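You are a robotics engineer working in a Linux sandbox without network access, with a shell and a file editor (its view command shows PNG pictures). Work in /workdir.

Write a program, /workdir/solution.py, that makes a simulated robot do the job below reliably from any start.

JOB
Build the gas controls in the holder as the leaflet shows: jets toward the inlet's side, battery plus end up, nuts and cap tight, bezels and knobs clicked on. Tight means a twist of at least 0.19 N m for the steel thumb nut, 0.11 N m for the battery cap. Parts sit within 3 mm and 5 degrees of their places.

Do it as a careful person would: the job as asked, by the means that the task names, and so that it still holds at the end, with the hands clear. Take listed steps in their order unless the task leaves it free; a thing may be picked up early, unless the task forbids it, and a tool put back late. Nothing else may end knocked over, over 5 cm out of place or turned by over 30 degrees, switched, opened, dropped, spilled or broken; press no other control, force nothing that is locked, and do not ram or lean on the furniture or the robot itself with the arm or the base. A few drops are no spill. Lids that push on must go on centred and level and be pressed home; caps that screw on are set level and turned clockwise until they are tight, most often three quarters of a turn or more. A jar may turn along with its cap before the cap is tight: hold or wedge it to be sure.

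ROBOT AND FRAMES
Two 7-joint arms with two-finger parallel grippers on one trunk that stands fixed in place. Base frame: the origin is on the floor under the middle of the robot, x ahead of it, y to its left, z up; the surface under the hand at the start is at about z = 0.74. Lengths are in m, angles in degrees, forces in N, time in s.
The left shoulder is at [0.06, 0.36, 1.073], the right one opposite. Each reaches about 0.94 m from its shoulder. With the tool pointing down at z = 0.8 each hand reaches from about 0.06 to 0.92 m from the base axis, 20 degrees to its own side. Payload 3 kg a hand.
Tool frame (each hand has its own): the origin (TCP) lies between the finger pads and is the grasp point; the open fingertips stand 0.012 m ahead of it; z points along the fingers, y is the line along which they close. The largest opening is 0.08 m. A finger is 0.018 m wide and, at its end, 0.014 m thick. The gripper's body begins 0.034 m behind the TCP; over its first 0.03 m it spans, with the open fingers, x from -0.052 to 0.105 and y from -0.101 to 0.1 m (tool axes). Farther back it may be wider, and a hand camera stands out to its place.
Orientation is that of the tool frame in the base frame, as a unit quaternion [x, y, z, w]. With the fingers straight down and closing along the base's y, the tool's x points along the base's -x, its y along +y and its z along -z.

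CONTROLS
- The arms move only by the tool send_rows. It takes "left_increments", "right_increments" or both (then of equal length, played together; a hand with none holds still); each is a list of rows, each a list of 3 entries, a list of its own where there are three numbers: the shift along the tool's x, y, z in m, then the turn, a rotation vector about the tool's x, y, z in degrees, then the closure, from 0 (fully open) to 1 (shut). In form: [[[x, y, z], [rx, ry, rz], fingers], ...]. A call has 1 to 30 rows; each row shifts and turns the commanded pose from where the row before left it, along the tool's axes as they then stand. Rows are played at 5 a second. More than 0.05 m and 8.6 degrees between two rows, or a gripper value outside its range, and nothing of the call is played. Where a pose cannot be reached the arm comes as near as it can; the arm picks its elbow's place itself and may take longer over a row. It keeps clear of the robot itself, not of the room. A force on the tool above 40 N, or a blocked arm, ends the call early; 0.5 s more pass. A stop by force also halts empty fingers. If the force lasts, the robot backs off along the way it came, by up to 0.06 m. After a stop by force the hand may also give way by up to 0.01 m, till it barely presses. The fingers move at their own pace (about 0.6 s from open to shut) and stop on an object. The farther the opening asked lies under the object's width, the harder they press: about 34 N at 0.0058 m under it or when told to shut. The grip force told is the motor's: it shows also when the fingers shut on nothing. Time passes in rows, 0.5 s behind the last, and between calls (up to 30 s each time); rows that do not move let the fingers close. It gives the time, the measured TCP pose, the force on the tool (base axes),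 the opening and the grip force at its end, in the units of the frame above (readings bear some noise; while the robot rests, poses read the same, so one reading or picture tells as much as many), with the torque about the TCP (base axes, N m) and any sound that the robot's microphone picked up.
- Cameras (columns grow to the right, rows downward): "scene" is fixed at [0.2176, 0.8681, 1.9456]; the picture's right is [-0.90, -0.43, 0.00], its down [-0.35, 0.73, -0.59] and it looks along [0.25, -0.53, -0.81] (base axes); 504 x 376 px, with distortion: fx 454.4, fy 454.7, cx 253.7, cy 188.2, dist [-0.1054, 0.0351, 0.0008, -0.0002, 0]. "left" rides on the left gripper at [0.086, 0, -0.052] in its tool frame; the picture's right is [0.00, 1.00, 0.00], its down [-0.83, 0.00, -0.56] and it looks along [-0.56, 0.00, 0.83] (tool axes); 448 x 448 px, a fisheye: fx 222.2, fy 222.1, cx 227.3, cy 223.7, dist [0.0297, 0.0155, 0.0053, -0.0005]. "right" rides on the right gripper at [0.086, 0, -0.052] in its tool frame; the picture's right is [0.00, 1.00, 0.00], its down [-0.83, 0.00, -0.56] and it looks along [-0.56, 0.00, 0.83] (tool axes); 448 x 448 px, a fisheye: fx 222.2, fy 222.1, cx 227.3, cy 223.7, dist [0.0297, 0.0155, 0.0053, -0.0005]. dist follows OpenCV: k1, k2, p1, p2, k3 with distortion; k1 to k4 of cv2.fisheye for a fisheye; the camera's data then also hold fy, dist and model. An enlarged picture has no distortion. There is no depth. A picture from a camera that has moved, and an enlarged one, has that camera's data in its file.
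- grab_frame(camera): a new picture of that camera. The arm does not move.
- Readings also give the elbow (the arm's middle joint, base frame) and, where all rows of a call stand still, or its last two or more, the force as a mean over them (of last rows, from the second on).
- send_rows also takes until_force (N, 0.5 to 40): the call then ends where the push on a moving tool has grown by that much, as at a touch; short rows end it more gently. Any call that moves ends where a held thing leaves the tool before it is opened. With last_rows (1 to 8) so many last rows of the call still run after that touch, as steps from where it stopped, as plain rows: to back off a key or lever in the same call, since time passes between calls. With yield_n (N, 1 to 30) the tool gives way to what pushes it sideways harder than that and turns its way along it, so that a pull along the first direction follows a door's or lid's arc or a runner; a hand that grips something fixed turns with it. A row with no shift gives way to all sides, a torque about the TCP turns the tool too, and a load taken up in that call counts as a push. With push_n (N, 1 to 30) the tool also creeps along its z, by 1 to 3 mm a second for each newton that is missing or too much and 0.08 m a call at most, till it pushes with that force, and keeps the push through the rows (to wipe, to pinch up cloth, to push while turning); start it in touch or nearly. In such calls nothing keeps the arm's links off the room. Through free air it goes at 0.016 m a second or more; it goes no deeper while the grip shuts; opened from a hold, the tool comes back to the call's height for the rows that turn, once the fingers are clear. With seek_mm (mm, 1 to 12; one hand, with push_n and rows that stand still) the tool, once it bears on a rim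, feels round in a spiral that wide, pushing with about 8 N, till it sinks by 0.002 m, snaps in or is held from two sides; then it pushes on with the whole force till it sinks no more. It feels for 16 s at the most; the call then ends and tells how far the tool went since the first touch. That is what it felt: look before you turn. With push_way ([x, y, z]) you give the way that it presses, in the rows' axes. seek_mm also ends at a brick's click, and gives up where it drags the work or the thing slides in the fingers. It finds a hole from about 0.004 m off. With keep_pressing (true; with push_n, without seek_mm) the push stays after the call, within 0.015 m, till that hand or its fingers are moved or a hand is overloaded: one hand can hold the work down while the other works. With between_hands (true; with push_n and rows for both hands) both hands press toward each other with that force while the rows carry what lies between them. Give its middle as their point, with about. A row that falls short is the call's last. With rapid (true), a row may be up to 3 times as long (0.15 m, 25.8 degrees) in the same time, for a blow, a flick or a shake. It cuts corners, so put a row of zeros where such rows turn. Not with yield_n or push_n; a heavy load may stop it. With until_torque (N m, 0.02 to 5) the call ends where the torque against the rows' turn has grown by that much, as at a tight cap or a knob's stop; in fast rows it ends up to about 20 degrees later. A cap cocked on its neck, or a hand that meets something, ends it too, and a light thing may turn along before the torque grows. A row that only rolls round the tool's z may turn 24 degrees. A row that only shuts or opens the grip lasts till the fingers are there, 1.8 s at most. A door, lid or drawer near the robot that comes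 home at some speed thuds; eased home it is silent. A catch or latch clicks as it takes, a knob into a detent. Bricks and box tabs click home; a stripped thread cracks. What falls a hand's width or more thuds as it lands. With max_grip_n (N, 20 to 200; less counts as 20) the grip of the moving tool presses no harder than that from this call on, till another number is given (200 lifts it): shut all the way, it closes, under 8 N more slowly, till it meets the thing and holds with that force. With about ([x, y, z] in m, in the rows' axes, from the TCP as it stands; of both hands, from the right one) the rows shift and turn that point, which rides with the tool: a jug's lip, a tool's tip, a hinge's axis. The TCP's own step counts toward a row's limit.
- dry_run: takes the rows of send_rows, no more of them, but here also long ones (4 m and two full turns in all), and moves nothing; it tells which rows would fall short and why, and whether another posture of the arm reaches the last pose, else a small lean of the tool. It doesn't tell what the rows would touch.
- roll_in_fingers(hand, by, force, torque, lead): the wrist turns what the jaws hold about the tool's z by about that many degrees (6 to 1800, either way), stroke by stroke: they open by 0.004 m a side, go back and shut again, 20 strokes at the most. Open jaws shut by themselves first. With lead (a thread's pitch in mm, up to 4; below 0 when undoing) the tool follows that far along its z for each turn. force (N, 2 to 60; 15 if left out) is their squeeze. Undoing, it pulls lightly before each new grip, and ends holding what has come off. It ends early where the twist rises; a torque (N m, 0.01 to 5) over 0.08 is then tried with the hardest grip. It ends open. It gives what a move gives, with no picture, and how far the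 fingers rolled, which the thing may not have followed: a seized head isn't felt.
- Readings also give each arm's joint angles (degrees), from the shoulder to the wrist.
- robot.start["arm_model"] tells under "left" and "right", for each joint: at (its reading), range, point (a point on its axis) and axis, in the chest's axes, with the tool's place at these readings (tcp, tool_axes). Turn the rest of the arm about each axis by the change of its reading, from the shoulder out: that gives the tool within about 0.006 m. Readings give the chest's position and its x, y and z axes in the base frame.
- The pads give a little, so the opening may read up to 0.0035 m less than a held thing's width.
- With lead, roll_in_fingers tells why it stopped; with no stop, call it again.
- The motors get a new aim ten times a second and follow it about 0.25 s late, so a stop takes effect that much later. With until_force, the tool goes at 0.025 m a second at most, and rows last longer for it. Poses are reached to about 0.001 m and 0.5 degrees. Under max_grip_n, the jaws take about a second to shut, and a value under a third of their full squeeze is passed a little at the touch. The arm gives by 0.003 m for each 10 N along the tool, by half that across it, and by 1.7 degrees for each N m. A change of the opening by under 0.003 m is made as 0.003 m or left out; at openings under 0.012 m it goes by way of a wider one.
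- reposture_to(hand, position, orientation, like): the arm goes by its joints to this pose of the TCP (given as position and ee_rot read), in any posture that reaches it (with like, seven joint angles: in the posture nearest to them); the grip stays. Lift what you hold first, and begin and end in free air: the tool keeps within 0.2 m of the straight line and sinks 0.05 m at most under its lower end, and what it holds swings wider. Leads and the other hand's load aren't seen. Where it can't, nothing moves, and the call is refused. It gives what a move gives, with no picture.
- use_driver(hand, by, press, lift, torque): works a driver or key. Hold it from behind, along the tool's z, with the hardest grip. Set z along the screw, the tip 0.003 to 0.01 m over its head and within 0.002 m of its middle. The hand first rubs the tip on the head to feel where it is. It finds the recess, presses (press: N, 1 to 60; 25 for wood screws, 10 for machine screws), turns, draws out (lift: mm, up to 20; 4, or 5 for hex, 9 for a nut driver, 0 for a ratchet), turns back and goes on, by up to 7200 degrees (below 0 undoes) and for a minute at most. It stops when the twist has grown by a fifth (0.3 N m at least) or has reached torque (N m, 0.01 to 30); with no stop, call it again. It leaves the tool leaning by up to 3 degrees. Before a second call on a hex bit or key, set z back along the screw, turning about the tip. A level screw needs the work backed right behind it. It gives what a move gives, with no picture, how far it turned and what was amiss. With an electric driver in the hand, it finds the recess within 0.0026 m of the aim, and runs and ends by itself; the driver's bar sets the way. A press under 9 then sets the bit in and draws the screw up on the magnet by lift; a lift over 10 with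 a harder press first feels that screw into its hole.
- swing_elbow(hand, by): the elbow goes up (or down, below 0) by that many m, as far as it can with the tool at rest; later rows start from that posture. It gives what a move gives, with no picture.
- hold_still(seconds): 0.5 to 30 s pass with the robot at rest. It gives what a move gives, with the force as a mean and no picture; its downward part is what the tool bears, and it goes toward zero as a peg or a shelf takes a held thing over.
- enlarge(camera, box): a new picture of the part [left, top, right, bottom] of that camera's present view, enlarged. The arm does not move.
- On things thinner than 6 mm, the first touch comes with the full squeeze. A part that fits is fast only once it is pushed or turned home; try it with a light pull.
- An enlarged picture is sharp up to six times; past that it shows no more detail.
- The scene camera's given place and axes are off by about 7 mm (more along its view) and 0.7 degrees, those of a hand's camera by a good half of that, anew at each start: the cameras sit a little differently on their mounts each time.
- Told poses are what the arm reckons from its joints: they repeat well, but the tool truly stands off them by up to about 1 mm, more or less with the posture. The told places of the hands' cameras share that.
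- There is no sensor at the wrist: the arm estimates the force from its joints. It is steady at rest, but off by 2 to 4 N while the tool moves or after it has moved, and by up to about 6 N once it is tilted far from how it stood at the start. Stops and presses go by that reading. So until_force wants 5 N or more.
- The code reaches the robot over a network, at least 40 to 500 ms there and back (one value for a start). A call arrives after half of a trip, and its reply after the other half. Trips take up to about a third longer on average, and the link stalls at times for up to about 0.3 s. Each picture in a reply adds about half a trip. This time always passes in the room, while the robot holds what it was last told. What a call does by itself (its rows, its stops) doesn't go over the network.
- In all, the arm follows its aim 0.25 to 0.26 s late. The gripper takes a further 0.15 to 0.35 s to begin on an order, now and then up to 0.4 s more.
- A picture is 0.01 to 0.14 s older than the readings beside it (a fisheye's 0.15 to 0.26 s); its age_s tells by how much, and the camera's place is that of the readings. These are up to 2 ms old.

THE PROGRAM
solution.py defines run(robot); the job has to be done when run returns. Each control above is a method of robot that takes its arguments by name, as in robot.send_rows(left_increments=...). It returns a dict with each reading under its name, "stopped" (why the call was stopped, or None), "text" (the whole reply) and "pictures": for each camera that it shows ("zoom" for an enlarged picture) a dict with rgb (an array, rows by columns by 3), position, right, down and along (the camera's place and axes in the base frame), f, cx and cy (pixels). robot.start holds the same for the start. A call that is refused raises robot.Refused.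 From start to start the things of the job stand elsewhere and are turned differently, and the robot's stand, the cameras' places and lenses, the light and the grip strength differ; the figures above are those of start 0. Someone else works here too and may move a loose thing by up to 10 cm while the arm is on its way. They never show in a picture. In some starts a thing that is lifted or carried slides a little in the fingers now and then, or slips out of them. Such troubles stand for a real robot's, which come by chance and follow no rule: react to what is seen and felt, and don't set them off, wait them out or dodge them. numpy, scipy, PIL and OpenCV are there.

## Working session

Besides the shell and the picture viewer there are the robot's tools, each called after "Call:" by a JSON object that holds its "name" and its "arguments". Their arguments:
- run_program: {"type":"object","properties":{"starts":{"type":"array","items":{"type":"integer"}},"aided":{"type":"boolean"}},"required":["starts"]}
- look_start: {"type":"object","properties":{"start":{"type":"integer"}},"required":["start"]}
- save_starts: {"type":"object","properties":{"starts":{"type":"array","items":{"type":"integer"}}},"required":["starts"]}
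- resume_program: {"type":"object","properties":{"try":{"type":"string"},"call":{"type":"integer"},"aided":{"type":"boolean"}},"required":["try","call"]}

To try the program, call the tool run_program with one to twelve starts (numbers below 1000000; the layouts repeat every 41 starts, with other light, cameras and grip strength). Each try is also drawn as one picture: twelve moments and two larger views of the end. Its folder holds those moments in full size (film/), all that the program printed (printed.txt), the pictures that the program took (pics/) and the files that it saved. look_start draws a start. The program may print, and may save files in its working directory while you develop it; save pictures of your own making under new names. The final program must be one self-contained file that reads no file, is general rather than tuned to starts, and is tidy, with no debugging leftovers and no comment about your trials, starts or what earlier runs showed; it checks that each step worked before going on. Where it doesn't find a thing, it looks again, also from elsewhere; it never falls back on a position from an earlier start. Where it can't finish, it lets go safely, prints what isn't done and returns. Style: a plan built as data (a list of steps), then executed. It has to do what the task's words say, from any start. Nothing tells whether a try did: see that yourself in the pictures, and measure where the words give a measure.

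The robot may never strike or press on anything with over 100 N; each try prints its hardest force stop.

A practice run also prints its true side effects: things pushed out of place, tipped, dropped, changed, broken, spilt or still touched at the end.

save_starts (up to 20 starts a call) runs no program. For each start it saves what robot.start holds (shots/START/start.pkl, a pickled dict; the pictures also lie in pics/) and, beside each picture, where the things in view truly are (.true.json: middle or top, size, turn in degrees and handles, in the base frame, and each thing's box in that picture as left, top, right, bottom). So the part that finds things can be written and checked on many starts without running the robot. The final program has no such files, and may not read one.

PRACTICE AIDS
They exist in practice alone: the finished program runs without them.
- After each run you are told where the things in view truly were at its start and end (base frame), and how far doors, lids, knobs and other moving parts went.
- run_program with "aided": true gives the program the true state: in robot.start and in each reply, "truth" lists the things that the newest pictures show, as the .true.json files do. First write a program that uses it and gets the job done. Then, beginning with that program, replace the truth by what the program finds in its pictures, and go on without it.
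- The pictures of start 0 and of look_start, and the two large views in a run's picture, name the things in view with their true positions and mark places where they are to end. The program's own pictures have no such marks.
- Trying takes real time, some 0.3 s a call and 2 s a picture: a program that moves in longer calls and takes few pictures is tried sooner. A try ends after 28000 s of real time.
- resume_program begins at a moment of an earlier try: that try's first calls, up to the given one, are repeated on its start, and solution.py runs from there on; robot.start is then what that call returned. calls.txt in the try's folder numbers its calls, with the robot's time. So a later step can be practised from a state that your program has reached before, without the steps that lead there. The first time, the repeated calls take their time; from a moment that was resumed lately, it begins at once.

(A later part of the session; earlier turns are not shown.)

Call:
{"name": "run_program", "arguments": {"starts": [30,31,32,33,34,35,36,37,38,39,40], "aided": false}}

```text
start 30: the program ran to its end; ended at 2237 s after 877 calls; force stops 1, the hardest at 50 N; side effects: none; picture: runs/041_start30/film.png
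truly, at the start (base frame, m): gas manifold middle [0.676, 0.076, 0.774], turned -89.0 degrees; control strip middle [0.779, 0.124, 0.762], turned 86.0 degrees; gas valve middle [0.536, 0.445, 0.779], turned -115.0 degrees; gas valve middle [0.635, 0.29, 0.771], turned -141.0 degrees; gas valve middle [0.517, 0.322, 0.779], turned -31.0 degrees; white spacer middle [0.669, 0.331, 0.772], turned 19.0 degrees; white spacer middle [0.56, 0.261, 0.77], turned 111.0 degrees; teal battery middle [0.906, -0.319, 0.765], turned -41.0 degrees; black bezel middle [0.523, -0.106, 0.747], turned -97.0 degrees; small silver knob middle [0.536, 0.098, 0.759], turned -60.0 degrees; black bezel middle [0.508, -0.32, 0.747], turned -96.0 degrees; small silver knob middle [0.534, -0.006, 0.753], turned -14.0 degrees; black bezel middle [0.808, -0.166, 0.747], turned -6.0 degrees; small silver knob middle [0.626, -0.327, 0.767], turned -149.0 degrees; steel thumb nut middle [0.777, 0.374, 0.747], turned 63.0 degrees; steel thumb nut middle [0.66, 0.412, 0.761], turned 118.0 degrees
truly, at the end (base frame, m): gas manifold middle [0.601, 0.087, 0.801], turned -90.0 degrees; control strip middle [0.589, 0.087, 0.827], turned -90.0 degrees; gas valve middle [0.602, 0.192, 0.812], turned -90.0 degrees; gas valve middle [0.602, 0.032, 0.812], turned -90.0 degrees; gas valve middle [0.602, 0.112, 0.812], turned -90.0 degrees; white spacer middle [0.589, 0.246, 0.805], turned -71.0 degrees; white spacer middle [0.589, -0.074, 0.805], turned 35.0 degrees; teal battery middle [0.588, -0.027, 0.835], turned 47.0 degrees; black bezel middle [0.589, 0.032, 0.828], turned 160.0 degrees; small silver knob middle [0.59, 0.112, 0.85], turned -92.0 degrees; black bezel middle [0.589, 0.112, 0.828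], turned -6.0 degrees; small silver knob middle [0.59, 0.032, 0.85], turned -92.0 degrees; black bezel middle [0.589, 0.192, 0.828], turned 71.0 degrees; small silver knob middle [0.59, 0.192, 0.85], turned -92.0 degrees; steel thumb nut middle [0.589, 0.247, 0.833], turned -52.0 degrees; steel thumb nut middle [0.589, -0.073, 0.833], turned -4.0 degrees
The gas controls are built.

start 31: the program ran to its end; ended at 2096 s after 802 calls; force stops 0; side effects: none; picture: runs/041_start31/film.png
truly, at the start (base frame, m): gas manifold middle [0.743, -0.095, 0.774], turned -93.0 degrees; control strip middle [0.834, -0.044, 0.762], turned -90.0 degrees; gas valve middle [0.85, 0.16, 0.771], turned -123.0 degrees; gas valve middle [0.543, 0.149, 0.779], turned 139.0 degrees; gas valve middle [0.764, 0.425, 0.779], turned 77.0 degrees; white spacer middle [0.67, 0.117, 0.77], turned -38.0 degrees; white spacer middle [0.762, 0.183, 0.772], turned -96.0 degrees; teal battery middle [0.536, -0.567, 0.765], turned -51.0 degrees; black bezel middle [0.623, -0.08, 0.759], turned 46.0 degrees; small silver knob middle [0.547, -0.408, 0.753], turned -123.0 degrees; black bezel middle [0.675, -0.474, 0.761], turned 98.0 degrees; small silver knob middle [0.818, -0.547, 0.753], turned -164.0 degrees; black bezel middle [0.855, -0.478, 0.747], turned 72.0 degrees; small silver knob middle [0.553, -0.275, 0.753], turned 160.0 degrees; steel thumb nut middle [0.627, 0.428, 0.747], turned 22.0 degrees; steel thumb nut middle [0.638, -0.003, 0.759], turned -17.0 degrees
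truly, at the end (base frame, m): gas manifold middle [0.651, -0.062, 0.801], turned -90.0 degrees; control strip middle [0.639, -0.062, 0.827], turned -90.0 degrees; gas valve middle [0.652, -0.118, 0.812], turned -90.0 degrees; gas valve middle [0.652, -0.037, 0.812], turned -90.0 degrees; gas valve middle [0.652, 0.042, 0.812], turned -90.0 degrees; white spacer middle [0.639, 0.097, 0.805], turned 24.0 degrees; white spacer middle [0.64, -0.223, 0.805], turned -141.0 degrees; black bezel middle [0.639, 0.043, 0.828], turned 105.0 degrees; small silver knob middle [0.64, 0.042, 0.85], turned -91.0 degrees; black bezel middle [0.639, -0.037, 0.828], turned -158.0 degrees; small silver knob middle [0.64, -0.037, 0.85], turned -90.0 degrees; black bezel middle [0.639, -0.117, 0.828], turned 84.0 degrees; small silver knob middle [0.64, -0.118, 0.85], turned -90.0 degrees; steel thumb nut middle [0.639, 0.098, 0.833], turned -104.0 degrees; steel thumb nut middle [0.639, -0.222, 0.833], turned 16.0 degrees; battery cap middle [0.639, -0.176, 0.855], turned 68.0 degrees
The gas controls are built.

start 32: the program ran to its end; ended at 2303 s after 767 calls; force stops 0; side effects: none; picture: runs/041_start32/film.png
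truly, at the start (base frame, m): gas manifold middle [0.693, 0.039, 0.774], turned -93.0 degrees; control strip middle [0.789, 0.077, 0.762], turned -85.0 degrees; gas valve middle [0.484, 0.386, 0.793], turned -31.0 degrees; gas valve middle [0.791, 0.375, 0.779], turned -111.0 degrees; gas valve middle [0.423, 0.219, 0.752], turned 67.0 degrees; white spacer middle [0.561, 0.373, 0.772], turned 113.0 degrees; white spacer middle [0.712, 0.511, 0.758], turned -136.0 degrees; teal battery middle [0.69, -0.162, 0.765], turned -28.0 degrees; black bezel middle [0.641, -0.423, 0.761], turned -132.0 degrees; small silver knob middle [0.747, -0.351, 0.767], turned 125.0 degrees; black bezel middle [0.525, -0.398, 0.747], turned -151.0 degrees; small silver knob middle [0.629, -0.345, 0.767], turned 170.0 degrees; black bezel middle [0.546, -0.103, 0.755], turned 18.0 degrees; small silver knob middle [0.837, -0.252, 0.753], turned 73.0 degrees; steel thumb nut middle [0.594, 0.104, 0.759], turned -4.0 degrees; steel thumb nut middle [0.653, 0.32, 0.752], turned -64.0 degrees
truly, at the end (base frame, m): gas manifold middle [0.601, 0.038, 0.801], turned -90.0 degrees; control strip middle [0.588, 0.038, 0.827], turned -90.0 degrees; gas valve middle [0.601, 0.063, 0.812], turned -90.0 degrees; gas valve middle [0.601, 0.143, 0.812], turned -90.0 degrees; gas valve middle [0.601, -0.017, 0.812], turned -90.0 degrees; white spacer middle [0.588, 0.198, 0.805], turned 20.0 degrees; white spacer middle [0.589, -0.123, 0.805], turned 117.0 degrees; teal battery middle [0.589, -0.076, 0.835], turned 41.0 degrees; black bezel middle [0.588, 0.063, 0.828], turned -43.0 degrees; small silver knob middle [0.589, 0.063, 0.85], turned -92.0 degrees; black bezel middle [0.588, -0.017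, 0.828], turned -61.0 degrees; small silver knob middle [0.589, 0.143, 0.85], turned -91.0 degrees; black bezel middle [0.588, 0.143, 0.828], turned 105.0 degrees; small silver knob middle [0.589, -0.017, 0.85], turned -91.0 degrees; steel thumb nut middle [0.589, 0.198, 0.833], turned -9.0 degrees; steel thumb nut middle [0.589, -0.122, 0.833], turned 11.0 degrees
manifold: it slipped out of the left hand
The gas controls are built.

start 33: the program ran to its end; ended at 2063 s after 760 calls; force stops 0; side effects: none; picture: runs/041_start33/film.png
truly, at the start (base frame, m): gas manifold middle [0.699, 0.088, 0.774], turned -89.0 degrees; control strip middle [0.786, 0.08, 0.762], turned -89.0 degrees; gas valve middle [0.753, 0.568, 0.779], turned -75.0 degrees; gas valve middle [0.479, 0.417, 0.752], turned -7.0 degrees; gas valve middle [0.509, 0.318, 0.752], turned -98.0 degrees; white spacer middle [0.66, 0.313, 0.758], turned 122.0 degrees; white spacer middle [0.658, 0.568, 0.758], turned 45.0 degrees; teal battery middle [0.697, -0.116, 0.765], turned 31.0 degrees; black bezel middle [0.512, 0.016, 0.747], turned -107.0 degrees; small silver knob middle [0.821, -0.305, 0.753], turned 146.0 degrees; black bezel middle [0.555, -0.352, 0.761], turned 100.0 degrees; small silver knob middle [0.797, -0.204, 0.753], turned -19.0 degrees; black bezel middle [0.702, -0.413, 0.747], turned -47.0 degrees; small silver knob middle [0.518, -0.254, 0.753], turned 107.0 degrees; steel thumb nut middle [0.546, 0.547, 0.747], turned 44.0 degrees; steel thumb nut middle [0.773, 0.328, 0.747], turned 127.0 degrees
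truly, at the end (base frame, m): gas manifold middle [0.601, 0.088, 0.801], turned -90.0 degrees; control strip middle [0.589, 0.088, 0.827], turned -90.0 degrees; gas valve middle [0.601, 0.192, 0.812], turned -90.0 degrees; gas valve middle [0.601, 0.032, 0.812], turned -90.0 degrees; gas valve middle [0.601, 0.112, 0.812], turned -90.0 degrees; white spacer middle [0.589, -0.072, 0.805], turned 31.0 degrees; white spacer middle [0.589, 0.248, 0.805], turned -64.0 degrees; teal battery middle [0.588, -0.027, 0.835], turned 103.0 degrees; black bezel middle [0.588, 0.033, 0.828], turned -47.0 degrees; small silver knob middle [0.589, 0.192, 0.85], turned -91.0 degrees; black bezel middle [0.589, 0.193, 0.828], turned -167.0 degrees; small silver knob middle [0.589, 0.112, 0.85], turned -91.0 degrees; black bezel middle [0.589, 0.113, 0.828], turned 73.0 degrees; small silver knob middle [0.589, 0.032, 0.85], turned -91.0 degrees; steel thumb nut middle [0.589, -0.072, 0.833], turned -67.0 degrees; steel thumb nut middle [0.589, 0.248, 0.833], turned 11.0 degrees
knob 1: the knob is not where it was
The gas controls are built.

start 34: the program ran to its end; ended at 1053 s after 454 calls; force stops 0; side effects: none; picture: runs/041_start34/film.png
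truly, at the start (base frame, m): gas manifold middle [0.685, 0.153, 0.774], turned 86.0 degrees; control strip middle [0.799, 0.162, 0.762], turned -90.0 degrees; gas valve middle [0.83, 0.418, 0.779], turned 51.0 degrees; gas valve middle [0.52, 0.152, 0.779], turned -43.0 degrees; gas valve middle [0.593, 0.461, 0.793], turned 115.0 degrees; white spacer middle [0.76, 0.388, 0.758], turned -24.0 degrees; white spacer middle [0.525, 0.539, 0.758], turned 167.0 degrees; teal battery middle [0.59, -0.377, 0.765], turned -116.0 degrees; black bezel middle [0.539, -0.057, 0.75], turned 160.0 degrees; small silver knob middle [0.822, -0.19, 0.753], turned 52.0 degrees; black bezel middle [0.801, -0.103, 0.747], turned -167.0 degrees; small silver knob middle [0.664, -0.104, 0.767], turned -120.0 degrees; black bezel middle [0.507, -0.261, 0.747], turned 153.0 degrees; small silver knob middle [0.795, -0.279, 0.753], turned -40.0 degrees; steel thumb nut middle [0.585, 0.591, 0.747], turned -101.0 degrees; steel thumb nut middle [0.7, 0.595, 0.747], turned -3.0 degrees
truly, at the end (base frame, m): gas manifold middle [0.601, 0.136, 0.801], turned -90.0 degrees; control strip middle [0.739, 0.148, 0.769], turned -79.0 degrees; gas valve middle [0.6, 0.081, 0.812], turned -90.0 degrees; gas valve middle [0.6, 0.241, 0.812], turned -90.0 degrees; gas valve middle [0.601, 0.161, 0.812], turned -90.0 degrees; white spacer middle [0.589, -0.024, 0.805], turned -112.0 degrees; white spacer middle [0.589, 0.296, 0.805], turned 55.0 degrees; teal battery middle [0.59, -0.377, 0.765], turned -116.0 degrees; black bezel middle [0.38, 0.148, 0.747], turned -137.0 degrees; small silver knob middle [0.822, -0.19, 0.753], turned 52.0 degrees; black bezel middle [0.801, -0.103, 0.747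], turned -167.0 degrees; small silver knob middle [0.664, -0.104, 0.767], turned -120.0 degrees; black bezel middle [0.507, -0.261, 0.747], turned 153.0 degrees; small silver knob middle [0.795, -0.279, 0.753], turned -40.0 degrees; steel thumb nut middle [0.585, 0.591, 0.747], turned -101.0 degrees; steel thumb nut middle [0.7, 0.595, 0.747], turned -3.0 degrees
strip: it slipped out of the left hand
strip: no strip was found
Not done: strip, nut 1, nut 2, battery, cap, bezel 1, bezel 2, bezel 3, knob 1, knob 2, knob 3

start 35: the program ran to its end; ended at 2245 s after 839 calls; force stops 0; side effects: none; picture: runs/041_start35/film.png
truly, at the start (base frame, m): gas manifold middle [0.793, 0.006, 0.774], turned -90.0 degrees; control strip middle [0.869, -0.013, 0.762], turned -88.0 degrees; gas valve middle [0.694, 0.358, 0.793], turned 159.0 degrees; gas valve middle [0.806, 0.4, 0.793], turned -51.0 degrees; gas valve middle [0.588, 0.197, 0.752], turned 177.0 degrees; white spacer middle [0.751, 0.46, 0.747], turned -10.0 degrees; white spacer middle [0.62, 0.306, 0.758], turned -107.0 degrees; teal battery middle [0.904, -0.444, 0.765], turned -111.0 degrees; black bezel middle [0.834, -0.244, 0.761], turned -118.0 degrees; small silver knob middle [0.589, -0.079, 0.753], turned -91.0 degrees; black bezel middle [0.699, -0.267, 0.761], turned -69.0 degrees; small silver knob middle [0.901, -0.38, 0.753], turned -36.0 degrees; black bezel middle [0.755, -0.485, 0.75], turned 172.0 degrees; small silver knob middle [0.593, -0.271, 0.753], turned -174.0 degrees; steel thumb nut middle [0.736, -0.008, 0.75], turned -66.0 degrees; steel thumb nut middle [0.908, 0.346, 0.747], turned 172.0 degrees
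truly, at the end (base frame, m): gas manifold middle [0.701, -0.013, 0.801], turned -90.0 degrees; control strip middle [0.689, -0.014, 0.827], turned -90.0 degrees; gas valve middle [0.701, 0.012, 0.812], turned -90.0 degrees; gas valve middle [0.701, 0.092, 0.812], turned -90.0 degrees; gas valve middle [0.701, -0.069, 0.812], turned -90.0 degrees; white spacer middle [0.689, -0.173, 0.805], turned -119.0 degrees; white spacer middle [0.689, 0.147, 0.805], turned 162.0 degrees; teal battery middle [0.69, -0.128, 0.835], turned -81.0 degrees; black bezel middle [0.689, 0.091, 0.828], turned -43.0 degrees; small silver knob middle [0.689, 0.012, 0.85], turned -91.0 degrees; black bezel middle [0.689, 0.011, 0.828], turned -39.0 degrees; small silver knob middle [0.689, -0.069, 0.85], turned -92.0 degrees; black bezel middle [0.689, -0.069, 0.828], turned -8.0 degrees; small silver knob middle [0.689, 0.092, 0.85], turned -89.0 degrees; steel thumb nut middle [0.689, 0.147, 0.833], turned -157.0 degrees; steel thumb nut middle [0.689, -0.173, 0.833], turned -30.0 degrees
knob 1: the knob is not where it was
The gas controls are built.

start 36: the program ran to its end; ended at 1092 s after 597 calls; force stops 0; side effects: none; picture: runs/041_start36/film.png
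truly, at the start (base frame, m): gas manifold middle [0.791, 0.109, 0.774], turned 90.0 degrees; control strip middle [0.882, 0.074, 0.762], turned -89.0 degrees; gas valve middle [0.821, 0.548, 0.779], turned -126.0 degrees; gas valve middle [0.657, 0.204, 0.791], turned 22.0 degrees; gas valve middle [0.865, 0.306, 0.779], turned -68.0 degrees; white spacer middle [0.724, 0.487, 0.772], turned -69.0 degrees; white spacer middle [0.639, 0.437, 0.758], turned -106.0 degrees; teal battery middle [0.585, -0.034, 0.765], turned 65.0 degrees; black bezel middle [0.68, 0.09, 0.759], turned -175.0 degrees; small silver knob middle [0.591, 0.055, 0.753], turned -18.0 degrees; black bezel middle [0.898, -0.159, 0.747], turned 179.0 degrees; small silver knob middle [0.924, -0.276, 0.753], turned -21.0 degrees; black bezel middle [0.601, -0.375, 0.747], turned 141.0 degrees; small silver knob middle [0.614, -0.3, 0.753], turned -70.0 degrees; steel thumb nut middle [0.638, 0.491, 0.747], turned -103.0 degrees; steel thumb nut middle [0.881, 0.385, 0.747], turned -44.0 degrees
truly, at the end (base frame, m): gas manifold middle [0.677, 0.134, 0.803], turned 90.0 degrees; control strip middle [0.882, 0.074, 0.762], turned -89.0 degrees; gas valve middle [0.821, 0.548, 0.779], turned -126.0 degrees; gas valve middle [0.478, 0.186, 0.779], turned 60.0 degrees; gas valve middle [0.865, 0.306, 0.779], turned -68.0 degrees; white spacer middle [0.724, 0.487, 0.772], turned -69.0 degrees; white spacer middle [0.639, 0.437, 0.758], turned -106.0 degrees; teal battery middle [0.585, -0.034, 0.765], turned 65.0 degrees; black bezel middle [0.478, -0.082, 0.747], turned 171.0 degrees; small silver knob middle [0.591, 0.055, 0.753], turned -18.0 degrees; black bezel middle [0.898, -0.159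, 0.747], turned 179.0 degrees; small silver knob middle [0.924, -0.276, 0.753], turned -21.0 degrees; black bezel middle [0.601, -0.375, 0.747], turned 141.0 degrees; small silver knob middle [0.614, -0.3, 0.753], turned -70.0 degrees; steel thumb nut middle [0.638, 0.491, 0.747], turned -103.0 degrees; steel thumb nut middle [0.881, 0.385, 0.747], turned -44.0 degrees
manifold: the left hand met something
manifold: the manifold has to be taken another way
manifold: the manifold has to be taken another way
manifold: the manifold has to be taken another way
Not done: manifold, valve 1, valve 2, valve 3, spacer 1, spacer 2, strip, nut 1, nut 2, battery, cap, bezel 1, bezel 2, bezel 3, knob 1, knob 2, knob 3

start 37: the program ran to its end; ended at 1898 s after 710 calls; force stops 0; side effects: none; picture: runs/041_start37/film.png
truly, at the start (base frame, m): gas manifold middle [0.688, -0.082, 0.774], turned -89.0 degrees; control strip middle [0.787, -0.051, 0.762], turned -87.0 degrees; gas valve middle [0.63, 0.419, 0.779], turned -168.0 degrees; gas valve middle [0.816, 0.241, 0.779], turned -177.0 degrees; gas valve middle [0.527, 0.265, 0.779], turned -168.0 degrees; white spacer middle [0.722, 0.181, 0.772], turned -48.0 degrees; white spacer middle [0.589, 0.387, 0.758], turned -20.0 degrees; teal battery middle [0.501, -0.231, 0.765], turned 36.0 degrees; black bezel middle [0.797, -0.399, 0.747], turned -80.0 degrees; small silver knob middle [0.731, -0.434, 0.767], turned 62.0 degrees; black bezel middle [0.6, -0.272, 0.76], turned 168.0 degrees; small silver knob middle [0.667, -0.337, 0.767], turned -12.0 degrees; black bezel middle [0.647, -0.494, 0.761], turned -154.0 degrees; small silver knob middle [0.572, -0.567, 0.753], turned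 -137.0 degrees; steel thumb nut middle [0.588, -0.063, 0.759], turned 28.0 degrees; steel thumb nut middle [0.576, 0.182, 0.761], turned -147.0 degrees
truly, at the end (base frame, m): gas manifold middle [0.601, -0.064, 0.801], turned -90.0 degrees; control strip middle [0.589, -0.063, 0.827], turned -90.0 degrees; gas valve middle [0.601, -0.119, 0.812], turned -90.0 degrees; gas valve middle [0.601, -0.039, 0.812], turned -90.0 degrees; gas valve middle [0.601, 0.041, 0.812], turned -90.0 degrees; white spacer middle [0.589, 0.096, 0.805], turned -124.0 degrees; white spacer middle [0.589, -0.224, 0.805], turned 174.0 degrees; teal battery middle [0.588, -0.177, 0.835], turned 81.0 degrees; black bezel middle [0.589, 0.042, 0.828], turned 10.0 degrees; small silver knob middle [0.589, -0.119, 0.85], turned -90.0 degrees; black bezel middle [0.588, -0.118, 0.828], turned -129.0 degrees; small silver knob middle [0.589, -0.039, 0.85], turned -90.0 degrees; black bezel middle [0.589, -0.038, 0.828], turned -50.0 degrees; small silver knob middle [0.589, 0.041, 0.85], turned -91.0 degrees; steel thumb nut middle [0.589, 0.096, 0.833], turned 62.0 degrees; steel thumb nut middle [0.589, -0.224, 0.833], turned 147.0 degrees
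manifold: the nut is not where it was
The gas controls are built.

start 38: the program ran to its end; ended at 2121 s after 833 calls; force stops 0; side effects: none; picture: runs/041_start38/film.png
truly, at the start (base frame, m): gas manifold middle [0.72, 0.122, 0.774], turned -88.0 degrees; control strip middle [0.813, 0.188, 0.762], turned -94.0 degrees; gas valve middle [0.835, 0.611, 0.779], turned -117.0 degrees; gas valve middle [0.805, 0.471, 0.752], turned 43.0 degrees; gas valve middle [0.655, 0.42, 0.793], turned 39.0 degrees; white spacer middle [0.85, 0.47, 0.758], turned -149.0 degrees; white spacer middle [0.556, 0.306, 0.758], turned 87.0 degrees; teal battery middle [0.614, -0.339, 0.765], turned 41.0 degrees; black bezel middle [0.612, 0.082, 0.759], turned -8.0 degrees; small silver knob middle [0.83, -0.202, 0.767], turned -178.0 degrees; black bezel middle [0.562, -0.098, 0.747], turned -12.0 degrees; small silver knob middle [0.537, -0.289, 0.753], turned 146.0 degrees; black bezel middle [0.547, -0.197, 0.747], turned 54.0 degrees; small silver knob middle [0.682, -0.31, 0.767], turned -21.0 degrees; steel thumb nut middle [0.583, 0.35, 0.747], turned -56.0 degrees; steel thumb nut middle [0.832, 0.521, 0.747], turned -146.0 degrees
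truly, at the end (base frame, m): gas manifold middle [0.651, 0.138, 0.801], turned -90.0 degrees; control strip middle [0.639, 0.138, 0.827], turned -90.0 degrees; gas valve middle [0.651, 0.163, 0.812], turned -90.0 degrees; gas valve middle [0.651, 0.083, 0.812], turned -90.0 degrees; white spacer middle [0.64, -0.023, 0.805], turned 118.0 degrees; white spacer middle [0.639, 0.298, 0.805], turned 3.0 degrees; black bezel middle [0.639, 0.243, 0.828], turned -46.0 degrees; small silver knob middle [0.639, 0.242, 0.85], turned -91.0 degrees; black bezel middle [0.639, 0.163, 0.828], turned 51.0 degrees; small silver knob middle [0.639, 0.163, 0.85], turned -91.0 degrees; black bezel middle [0.639, 0.083, 0.828], turned 128.0 degrees; small silver knob middle [0.639, 0.083, 0.85], turned -90.0 degrees; steel thumb nut middle [0.639, 0.298, 0.833], turned -90.0 degrees; steel thumb nut middle [0.639, -0.022, 0.833], turned -125.0 degrees; battery cap middle [0.639, 0.024, 0.855], turned -36.0 degrees; valve board middle [0.652, 0.483, 0.753], turned -88.0 degrees
nut 1: it slipped out of the left hand
The gas controls are built.

start 39: the program ran to its end; ended at 2291 s after 798 calls; force stops 0; side effects: none; picture: runs/041_start39/film.png
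truly, at the start (base frame, m): gas manifold middle [0.642, -0.081, 0.774], turned -94.0 degrees; control strip middle [0.724, -0.063, 0.762], turned -90.0 degrees; gas valve middle [0.498, 0.247, 0.793], turned -165.0 degrees; gas valve middle [0.553, 0.468, 0.752], turned 45.0 degrees; gas valve middle [0.402, 0.373, 0.752], turned -174.0 degrees; white spacer middle [0.776, 0.056, 0.758], turned -14.0 degrees; white spacer middle [0.538, 0.132, 0.77], turned -134.0 degrees; teal battery middle [0.465, -0.532, 0.765], turned 18.0 degrees; black bezel middle [0.547, -0.068, 0.759], turned -153.0 degrees; small silver knob middle [0.539, -0.523, 0.767], turned -83.0 degrees; black bezel middle [0.558, -0.454, 0.761], turned -161.0 degrees; small silver knob middle [0.541, -0.163, 0.765], turned 61.0 degrees; black bezel middle [0.732, -0.471, 0.751], turned -42.0 degrees; small silver knob middle [0.441, -0.234, 0.753], turned -155.0 degrees; steel thumb nut middle [0.74, 0.34, 0.747], turned 71.0 degrees; steel thumb nut middle [0.695, 0.409, 0.747], turned 47.0 degrees
truly, at the end (base frame, m): gas manifold middle [0.551, -0.063, 0.801], turned -90.0 degrees; control strip middle [0.539, -0.063, 0.827], turned -90.0 degrees; gas valve middle [0.551, 0.042, 0.812], turned -90.0 degrees; gas valve middle [0.551, -0.118, 0.812], turned -90.0 degrees; gas valve middle [0.551, -0.038, 0.812], turned -90.0 degrees; white spacer middle [0.539, -0.223, 0.805], turned -93.0 degrees; white spacer middle [0.54, 0.097, 0.805], turned -128.0 degrees; teal battery middle [0.539, -0.176, 0.835], turned -115.0 degrees; black bezel middle [0.358, -0.054, 0.747], turned -170.0 degrees; small silver knob middle [0.539, -0.523, 0.767], turned -83.0 degrees; black bezel middle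 [0.558, -0.454, 0.761], turned -161.0 degrees; small silver knob middle [0.418, 0.039, 0.753], turned 76.0 degrees; black bezel middle [0.732, -0.471, 0.751], turned -42.0 degrees; small silver knob middle [0.441, -0.234, 0.753], turned -155.0 degrees; steel thumb nut middle [0.539, 0.097, 0.833], turned -46.0 degrees; steel thumb nut middle [0.539, -0.223, 0.833], turned -74.0 degrees
battery: it slipped out of the right hand
cap: the right hand did not get there (out of reach)
cap: the right hand did not get there (out of reach)
cap: the right hand did not get there (out of reach)
cap: the right hand did not get there (out of reach)
cap: the right hand did not get there (out of reach)
cap: the right hand did not get there (out of reach)
cap: the right hand did not get there (out of reach)
cap: the right hand did not get there (out of reach)
cap: the right hand did not get there (out of reach)
cap: the right hand did not get there (out of reach)
cap: the right hand did not get there (out of reach)
cap: the right hand did not get there (out of reach)
cap: the right hand did not get there (out of reach)
cap: the right hand did not get there (out of reach)
cap: the right hand did not get there (out of reach)
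cap: the right hand did not get there (out of reach)
cap: the right hand did not get there (out of reach)
cap: the right hand did not get there (out of reach)
cap: the right hand did not get there (out of reach)
cap: the right hand did not get there (out of reach)
Not done: cap, bezel 1, bezel 2, bezel 3, knob 1, knob 2, knob 3

start 40: the program ran to its end; ended at 2219 s after 765 calls; force stops 0; side effects: none; picture: runs/041_start40/film.png
truly, at the start (base frame, m): gas manifold middle [0.795, -0.027, 0.774], turned -92.0 degrees; control strip middle [0.874, -0.013, 0.762], turned -90.0 degrees; gas valve middle [0.685, 0.225, 0.766], turned -62.0 degrees; gas valve middle [0.693, -0.022, 0.791], turned 8.0 degrees; gas valve middle [0.627, 0.406, 0.779], turned -115.0 degrees; white spacer middle [0.592, 0.208, 0.758], turned 139.0 degrees; white spacer middle [0.742, 0.449, 0.758], turned -165.0 degrees; teal battery middle [0.927, -0.129, 0.765], turned 160.0 degrees; black bezel middle [0.888, -0.304, 0.747], turned 140.0 degrees; small silver knob middle [0.596, -0.063, 0.753], turned 72.0 degrees; black bezel middle [0.723, -0.37, 0.761], turned 8.0 degrees; small silver knob middle [0.874, -0.403, 0.761], turned 131.0 degrees; black bezel middle [0.607, -0.367, 0.747], turned -117.0 degrees; small silver knob middle [0.835, -0.496, 0.753], turned 64.0 degrees; steel thumb nut middle [0.94, 0.338, 0.752], turned -83.0 degrees; steel thumb nut middle [0.842, 0.389, 0.761], turned -119.0 degrees
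truly, at the end (base frame, m): gas manifold middle [0.701, -0.014, 0.801], turned -90.0 degrees; control strip middle [0.689, -0.014, 0.827], turned -90.0 degrees; gas valve middle [0.701, -0.068, 0.812], turned -90.0 degrees; gas valve middle [0.701, 0.091, 0.812], turned -90.0 degrees; gas valve middle [0.701, 0.011, 0.812], turned -90.0 degrees; white spacer middle [0.69, 0.147, 0.805], turned 66.0 degrees; white spacer middle [0.69, -0.173, 0.805], turned -180.0 degrees; teal battery middle [0.927, -0.129, 0.765], turned 160.0 degrees; black bezel middle [0.888, -0.304, 0.747], turned 140.0 degrees; small silver knob middle [0.596, -0.063, 0.753], turned 72.0 degrees; black bezel middle [0.723, -0.37, 0.761], turned 8.0 degrees; small silver knob middle [0.874, -0.403, 0.761], turned 131.0 degrees; black bezel middle [0.607, -0.367, 0.747], turned -117.0 degrees; small silver knob middle [0.835, -0.496, 0.753], turned 64.0 degrees; steel thumb nut middle [0.689, -0.174, 0.833], turned 142.0 degrees; steel thumb nut middle [0.689, 0.146, 0.833], turned 126.0 degrees
manifold: the valve has to be taken another way
valve 3: the left hand met something
valve 3: the left hand met something
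nut 2: no way to take a nut was found
battery: no way to take a battery was found
battery: no way to take a battery was found
battery: no way to take a battery was found
battery: no way to take a battery was found
battery: no way to take a battery was found
battery: no way to take a battery was found
battery: no way to take a battery was found
battery: no way to take a battery was found
battery: no way to take a battery was found
battery: no way to take a battery was found
battery: no way to take a battery was found
battery: no way to take a battery was found
battery: no way to take a battery was found
battery: no way to take a battery was found
battery: no way to take a battery was found
battery: no way to take a battery was found
battery: no way to take a battery was found
battery: no way to take a battery was found
battery: no way to take a battery was found
battery: no way to take a battery was found
Not done: battery, cap, bezel 1, bezel 2, bezel 3, knob 1, knob 2, knob 3
```

```bash
cd /workdir && ls runs/041_start36 && ls runs/041_start36/pics | wc -l && head -c 1500 runs/041_start36/calls.txt && ls runs/041_start36/pics | head -8; cat dev/go.py dev/rec.py dev/trace.py | head -220
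```

```text
calls.txt
film
film.png
pics
printed.txt
solution.py
444
1 5.0 s send_rows
2 8.4 s send_rows
3 8.5 s enlarge
4 12.2 s send_rows
5 12.3 s enlarge
6 14.8 s send_rows
7 14.9 s enlarge
8 17.3 s send_rows
9 17.4 s enlarge
10 21.3 s send_rows
11 21.4 s enlarge
12 26.4 s send_rows
13 26.5 s enlarge
14 29.8 s send_rows
15 29.9 s enlarge
16 33.7 s send_rows
17 33.8 s enlarge
18 36.3 s send_rows
19 37.5 s swing_elbow
20 38.9 s send_rows
21 38.9 s enlarge
22 47.5 s send_rows
23 53.0 s send_rows
24 53.0 s enlarge
25 55.5 s send_rows
26 55.6 s enlarge
27 58.1 s send_rows
28 58.1 s enlarge
29 62.0 s send_rows
30 62.1 s enlarge
31 67.2 s send_rows
32 67.3 s enlarge
33 70.6 s send_rows
34 70.7 s enlarge
35 74.6 s send_rows
36 74.6 s enlarge
37 77.1 s send_rows
38 78.2 s swing_elbow
39 79.6 s send_rows
40 79.7 s enlarge
41 88.8 s send_rows
42 91.6 s send_rows
43 91.7 s enlarge
44 95.2 s send_rows
45 95.3 s enlarge
46 98.4 s send_rows
47 98.5 s enlarge
48 101.9 s send_rows
49 102.0 s enlarge
50 106.6 s send_rows
51 111.8 s send_rows
52 111.9 s enlarge
53 115.6 s send_rows
54 115.7 s enlarge
55 119.0 s send_rows
56 119.0 s enlarge
57 122.2 s send_rows
58 122.3 s enlarge
59 137.7 s send_rows
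60 140.5 s send_rows
61 140.6 s enlarge
62 140.8 s enlarge
63 141.0 s enlarge
64 141.1 s enlarge
65 143.8 s send_rows
66 143.8 s enlarge
67 148.5 s enlarge
68 152.9 s enlarge
69 161.3 s send_rows
70 161.4 s enlarge
71 161.6 s enlarge
72 161.7 s enlarge
73 164.7 s send_rows
74 164.7 s enlarge
75 169.8 s enlarge
76 178.5 s send_rows
77 178.6 s enlarge
78 178.9 s enl000_left.json
000_left.png
000_right.json
000_right.png
000_scene.json
000_scene.png
004_zoom.json
004_zoom.png


def stress(b, robot):
    """dev: lets go of carried parts at random places, to practise the recovery"""
    rng = np.random.default_rng(int(abs(robot.start['right_position'][0] * 1e4) + abs(robot.start['pictures']['scene']['rgb'][::9, ::9].astype(int).sum()) + SEED))
    done = Counter()
    def hook(arm):
        move = arm.move
        def moved(*goals, **k):
            h = arm.held
            if h and not getattr(h, 'flown', 0) and (len(goals) >= 3):
                h.flown = 1; p = DROP * (h.thing.kind is not MANIFOLD)
                if rng.random() < p and done[b.step.name] < 1:
                    done[b.step.name] += 1
                    poses = arm.path(goals, 0.04); cut = int(len(poses) * rng.random() ** 0.45)
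                    if cut > 22: arm.follow(poses[:cut - 20]); poses = poses[cut - 20:]; cut = 20
                    batch = (poses + poses[-1:] * 8)[:cut + 3]; batch += batch[-1:] * 3; rows = arm.rows(batch)
                    for row in rows[f'{arm.hand}_increments'][max(cut - 1, 0):]: row[2] = float(np.clip(1 - (h.width + 0.016) / OPEN, 0, 1))
                    arm.reply = arm.call('send_rows', **rows); arm.aim = arm.measured; arm.opening = min(h.width + 0.016, OPEN)
                    r = robot.grab_frame(camera='scene')
                    print(robot.n, 'DROP', h.thing.kind.name, (apply(inverse(b.holder.at), arm.aim[:3, 3]) * 1000).round())
                    raise Trouble('test drop')
            return move(*goals, **k)
        arm.move = moved
    for arm in b.arms: hook(arm)


def is_start(robot, *numbers):
    return any(np.allclose(pickle.load(open(f'/workdir/shots/{n}/start.pkl', 'rb'))['pictures']['scene']['position'], robot.start['pictures']['scene']['position']) for n in numbers)


def flip_down(b, thing):
    src = open('/workdir/src/70_skills.py').read(); src = src[src.index('    def turn_over'):src.index('    def drag(')]
    src = src.replace('thing, 180, others', 'thing, 0, others').replace('rest, 0, others', 'rest, 180, others').replace('pose(spot)', 'pose(spot + thing.shape.high[2] * UP) @ turn("x", 180)')
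    space = dict(globals()); exec('if 1:\n' + src, space); return space['turn_over'](b, thing)


def run(robot):
    if RESUME: robot, b = restore(robot, *RESUME, Builder)
    else: robot = Rec(robot); b = Builder(robot)
    DEV['rec'] = robot; DEV['more'] = MORE; DEV['troubles'] = []
    if RESUME and os.path.exists('/workdir/dev/fix.py'): exec(open('/workdir/dev/fix.py').read(), globals(), locals())
    out = sys.stdout; sys.stdout = open('full.txt', 'w', buffering=1)
    def guarded(f):
        def g(*a):
            try: return f(*a)
            except Trouble as t:
                DEV['troubles'].append(f'{robot.n} {a[0].name if a else ""}: {str(t)[:90]}'); print(robot.n, 'TROUBLE', [f.name for f in traceback.extract_tb(t.__traceback__)][1:])
                if len(DEV['troubles']) - DEV['base'] >= 8: raise SystemError('too many troubles')
                raise
        return g
    b.advance = guarded(b.advance); b.empty_hands = guarded(b.empty_hands); DEV['base'] = 0
    if DROP: stress(b, robot)
    try:
        if not RESUME:
            assert b.survey(); print('missing', [k.name for k in b.missing(list(LARGE_THINGS) + list(SMALL_PARTS))])
            for t in b.things: print(t.kind.name, t.middle.round(4), 'tilt %.0f yaw %.0f' % (t.tilt, heading(t.at[:3, 0])))
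        trace('mark', b)
        if MORE == 2 and not RESUME:
            try: experiment(b, robot)
            except Trouble as t: print('EXPERIMENT TROUBLE', t); traceback.print_exc(file=sys.stdout)
        for step in PLAN[:UPTO]:
            if step.name not in b.built:
                DEV['base'] = len(DEV['troubles'])
                if not b.carry_out(step):
                    print('FAILED', step.name, file=out)
                    if not (DROP and PLAN.index(step) > 8): break
                trace('mark', b)
        b.withdraw()
    except Exception: traceback.print_exc(file=sys.stdout); traceback.print_exc(limit=-1, file=out)
    sys.stdout = out
    print('built', len(b.built), 'real %.0f' % (time.time() - robot.t0), '; '.join(t for t in DEV['troubles'] if 'test drop' not in t)); robot.save()


import pickle, os, glob, time, traceback, sys
np.set_printoptions(suppress=True, linewidth=200, precision=4)
class Rec:
    """dev: records all replies; can first replay the replies of an earlier try"""
    def __init__(s, robot, replay=None, upto=0):
        s._r = robot; s.log = []; s.Refused = robot.Refused if robot else RuntimeError; s.old = []; s.upto = 0; s.t0 = time.time()
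        s.start = robot.start if robot else None; s.states = {}
        if replay:
            s.old = pickle.load(open(replay, 'rb')); s.upto = upto or len(s.old) - 1; s.start = s.unpack(s.old[0][2])
        s.log.append(('start', {}, s.pack(s.start)))
    @staticmethod
    def pack(r):
        r = dict(r); r['pictures'] = {k: {**p, 'rgb': cv2.imencode('.png', p['rgb'])[1]} for k, p in r.get('pictures', {}).items()}; return r
    @staticmethod
    def unpack(r):
        r = dict(r); r['pictures'] = {k: {**p, 'rgb': cv2.imdecode(p['rgb'], 1)} for k, p in r.get('pictures', {}).items()}; return r
    @property
    def n(s): return len(s.log) - 1
    def __getattr__(s, name):
        def call(**k):
            i = len(s.log)
            if i <= s.upto:
                assert s.old[i][0] == name, f'replay differs at {i}: {s.old[i][0]} vs {name}'
                s.log.append(s.old[i]); return s.unpack(s.old[i][2])
            if s._r is None: raise SystemExit('end of replay')
            r = getattr(s._r, name)(**k); s.log.append((name, k, s.pack(r)))
            return r
        return call
    def mark(s, bench):
        s.states[s.n] = dict(things=[(t.kind.name, t.at.copy(), t.loose) for t in bench.things],
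            built={k: bench.things.index(t) for k, t in getattr(bench, 'built', {}).items() if t in bench.things},
            arms=[dict(mount=a.mount, grey=a.grey, aim=a.aim, opening=a.opening, bias=a.bias.copy(), reply={k: v for k, v in a.reply.items() if k != 'pictures'}) for a in bench.arms])
    def save(s, **more):
        if s._r is not None:
            pickle.dump(s.log, open('log.pkl', 'wb')); pickle.dump(s.states, open('states.pkl', 'wb'))
            for k, v in more.items(): pickle.dump(v, open(k + '.pkl', 'wb'))
KINDS = {k.name: k for k in (HOLDER, PEG_BOARD, PLAIN_BOARD, LEAFLET, MANIFOLD, STRIP, *SMALL_PARTS)}
def restore(robot, run, n, cls=None, offline=False):
    """dev: a bench as it was after call n of a run"""
    d = f'/workdir/runs/{run}/'
    rec = Rec(robot, d + 'log.pkl', n); rec.log = rec.old[:n + 1]
    if offline: rec.upto = len(rec.old) - 1
    states = pickle.load(open(d + 'states.pkl', 'rb')); st = states[n]; rec.states = {k: v for k, v in states.items() if k <= n}
    bench = (cls or Bench)(rec)
    bench.things = [Thing(KINDS[k], at, loose) for k, at, loose in st['things']]; bench.holder = bench.things[0]
    bench.built = {k: bench.things[i] for k, i in st['built'].items()}
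    for a, v in zip(bench.arms, st['arms']): a.__dict__.update(v)
    return rec, bench


def dpose(a, b):
    d = inverse(a) @ b
    return '%s mm %s deg' % ((d[:3, 3] * 1000).round(2), np.degrees(rotation_vector(d)).round(2))
def overlay(view, items, scale=1):
    im = cv2.resize(view.rgb[:, :, ::-1].copy(), None, fx=scale, fy=scale, interpolation=cv2.INTER_CUBIC)
    for k, (shape, at, *bl) in enumerate(items):
        p, t = view.outline(shape, at, 1, *bl)
        for u in ((view.project(p) + 0.5) * scale - 0.5 if len(p) else []):
            cv2.circle(im, (int(round(u[0] * 16)), int(round(u[1] * 16))), 14, [(0, 255, 0), (255, 0, 255), (255, 255, 0), (0, 0, 255)][k % 4], -1, cv2.LINE_AA, 4)
    return im
DEV = {}
def keep(tag, views, items):
    if DEV['rec']._r is not None:
        for i, v in enumerate(views): cv2.imwrite('o_%04d_%s%d.jpg' % (DEV['rec'].n, tag, i), overlay(v, items))
def trace(tag, *a):
    n = DEV['rec'].n
    if tag == 'measure':
        thing, match, views = a
        print(n, 'measure', thing.kind.name, match.thing.middle, 'tilt %.1f sup %.2f like %.2f' % (match.thing.tilt, match.support, match.likeness), dpose(thing.at, match.thing.at))
        keep('m', views, [(thing.shape, match.thing.at)])
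    elif tag == 'grasp':
        print(n, tag, a[0].hand, 'err', dpose(a[1], a[0].measured))
    elif tag == 'load':
        arm, views, at, support = a; view = views[0]
        c = arm.held.thing.shape.middle
        pr = view.tool @ inverse(arm.held.tool)
        print(n, 'load gap %.1f sup %.2f' % (arm.gap * 1000, support), 'd', ((apply(at, c) - apply(pr, c)) @ view.tool[:3, :3] * 1000).round(2), np.degrees(rotation_vector(at @ inverse(pr)) @ view.tool[:3, :3]).round(2))
        keep('l', views, [(arm.held.thing.shape, at)])
    elif tag == 'gripped':
        arm = a[1]; th = arm.held.thing
        if DEV.get('more'): arm.look(th.middle if th.kind in SMALL_PARTS else apply(arm.measured, (0.03, 0, 0)), min(th.shape.radius + 0.008, 0.07))
    elif tag == 'say':
        say(*a)
    elif tag == 'mark':
        if not any(x.held for x in a[0].arms): DEV['rec'].mark(a[0]); print('MARK', n, 't %.0f' % (time.time() - DEV['rec'].t0))
    elif tag in ('fit', 'relocate'):
        t = a[-1]; g = t.hold.thing.at @ t.hold.tool
        print(f'== {n} {tag} {a[0].name if tag == "fit" else t.hold.thing.kind.name} {t.arm.hand} cost {t.cost:.1f} from {t.hold.thing.middle.round(3)} tilt {t.hold.thing.tilt:.0f} hold {(t.hold.tool[:3,3]*1000).round(1)} slant {t.hold.slant} yaw {twist_and_swing(g)[0]:.0f} lean {angle_between(g[:3,2],-UP):.0f} -> {t.tool[:3,3].round(3)} yaw {twist_and_swing(t.tool)[0]:.0f} lean {angle_between(t.tool[:3,2],-UP):.0f}')
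    elif tag == 'aim':
        step, base, at, support, views, b = a
        print(n, 'aim', dpose(base.at, at), 'sup %.2f' % support); keep('a', views, [(base.shape, at, b.others(base))])
    elif tag == 'identify':
        spot, views, matches, things = a
        for m in sorted([m for m in matches if m.good], key=lambda m: -m.score)[:1]:
            print(n, 'top', m.thing.kind.name, (apply(inverse(things[0].at), m.thing.middle) * 1000).round(), 'tilt %.0f sup %.2f like %.2f' % (m.thing.tilt, m.support, m.likeness), plausible(m, views, things), 'cl %.1f' % (clearance(m.thing.skin, things) * 1000))
            keep('t', views, [(m.thing.shape, m.thing.at)])
    elif tag == 'placed':
        print(n, 'placed', a[0].name, dpose(a[1], a[2].at))
    else:
        print(n, tag, *a)
def say(arm, tag, ref=None, w=24):
    r = arm.reply
    print(DEV['rec'].n, tag, 'at', ((arm.measured[:3, 3] - ref[:3, 3]) * 1000).round(2) if ref is not None else '', 'F', arm.read('wrist_force'), 'T', arm.read('ft_torque'), 'gap', arm.gap,
          [l.replace('the force on the tool changed by as much as was asked; the commanded pose now lies on the row','force').replace('stopped in row','stop')[:w] for l in r['text'].split('\n') if not l.startswith(('left_', 'right_', 't:', 'chest', 'left joints', 'right joints'))])
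```

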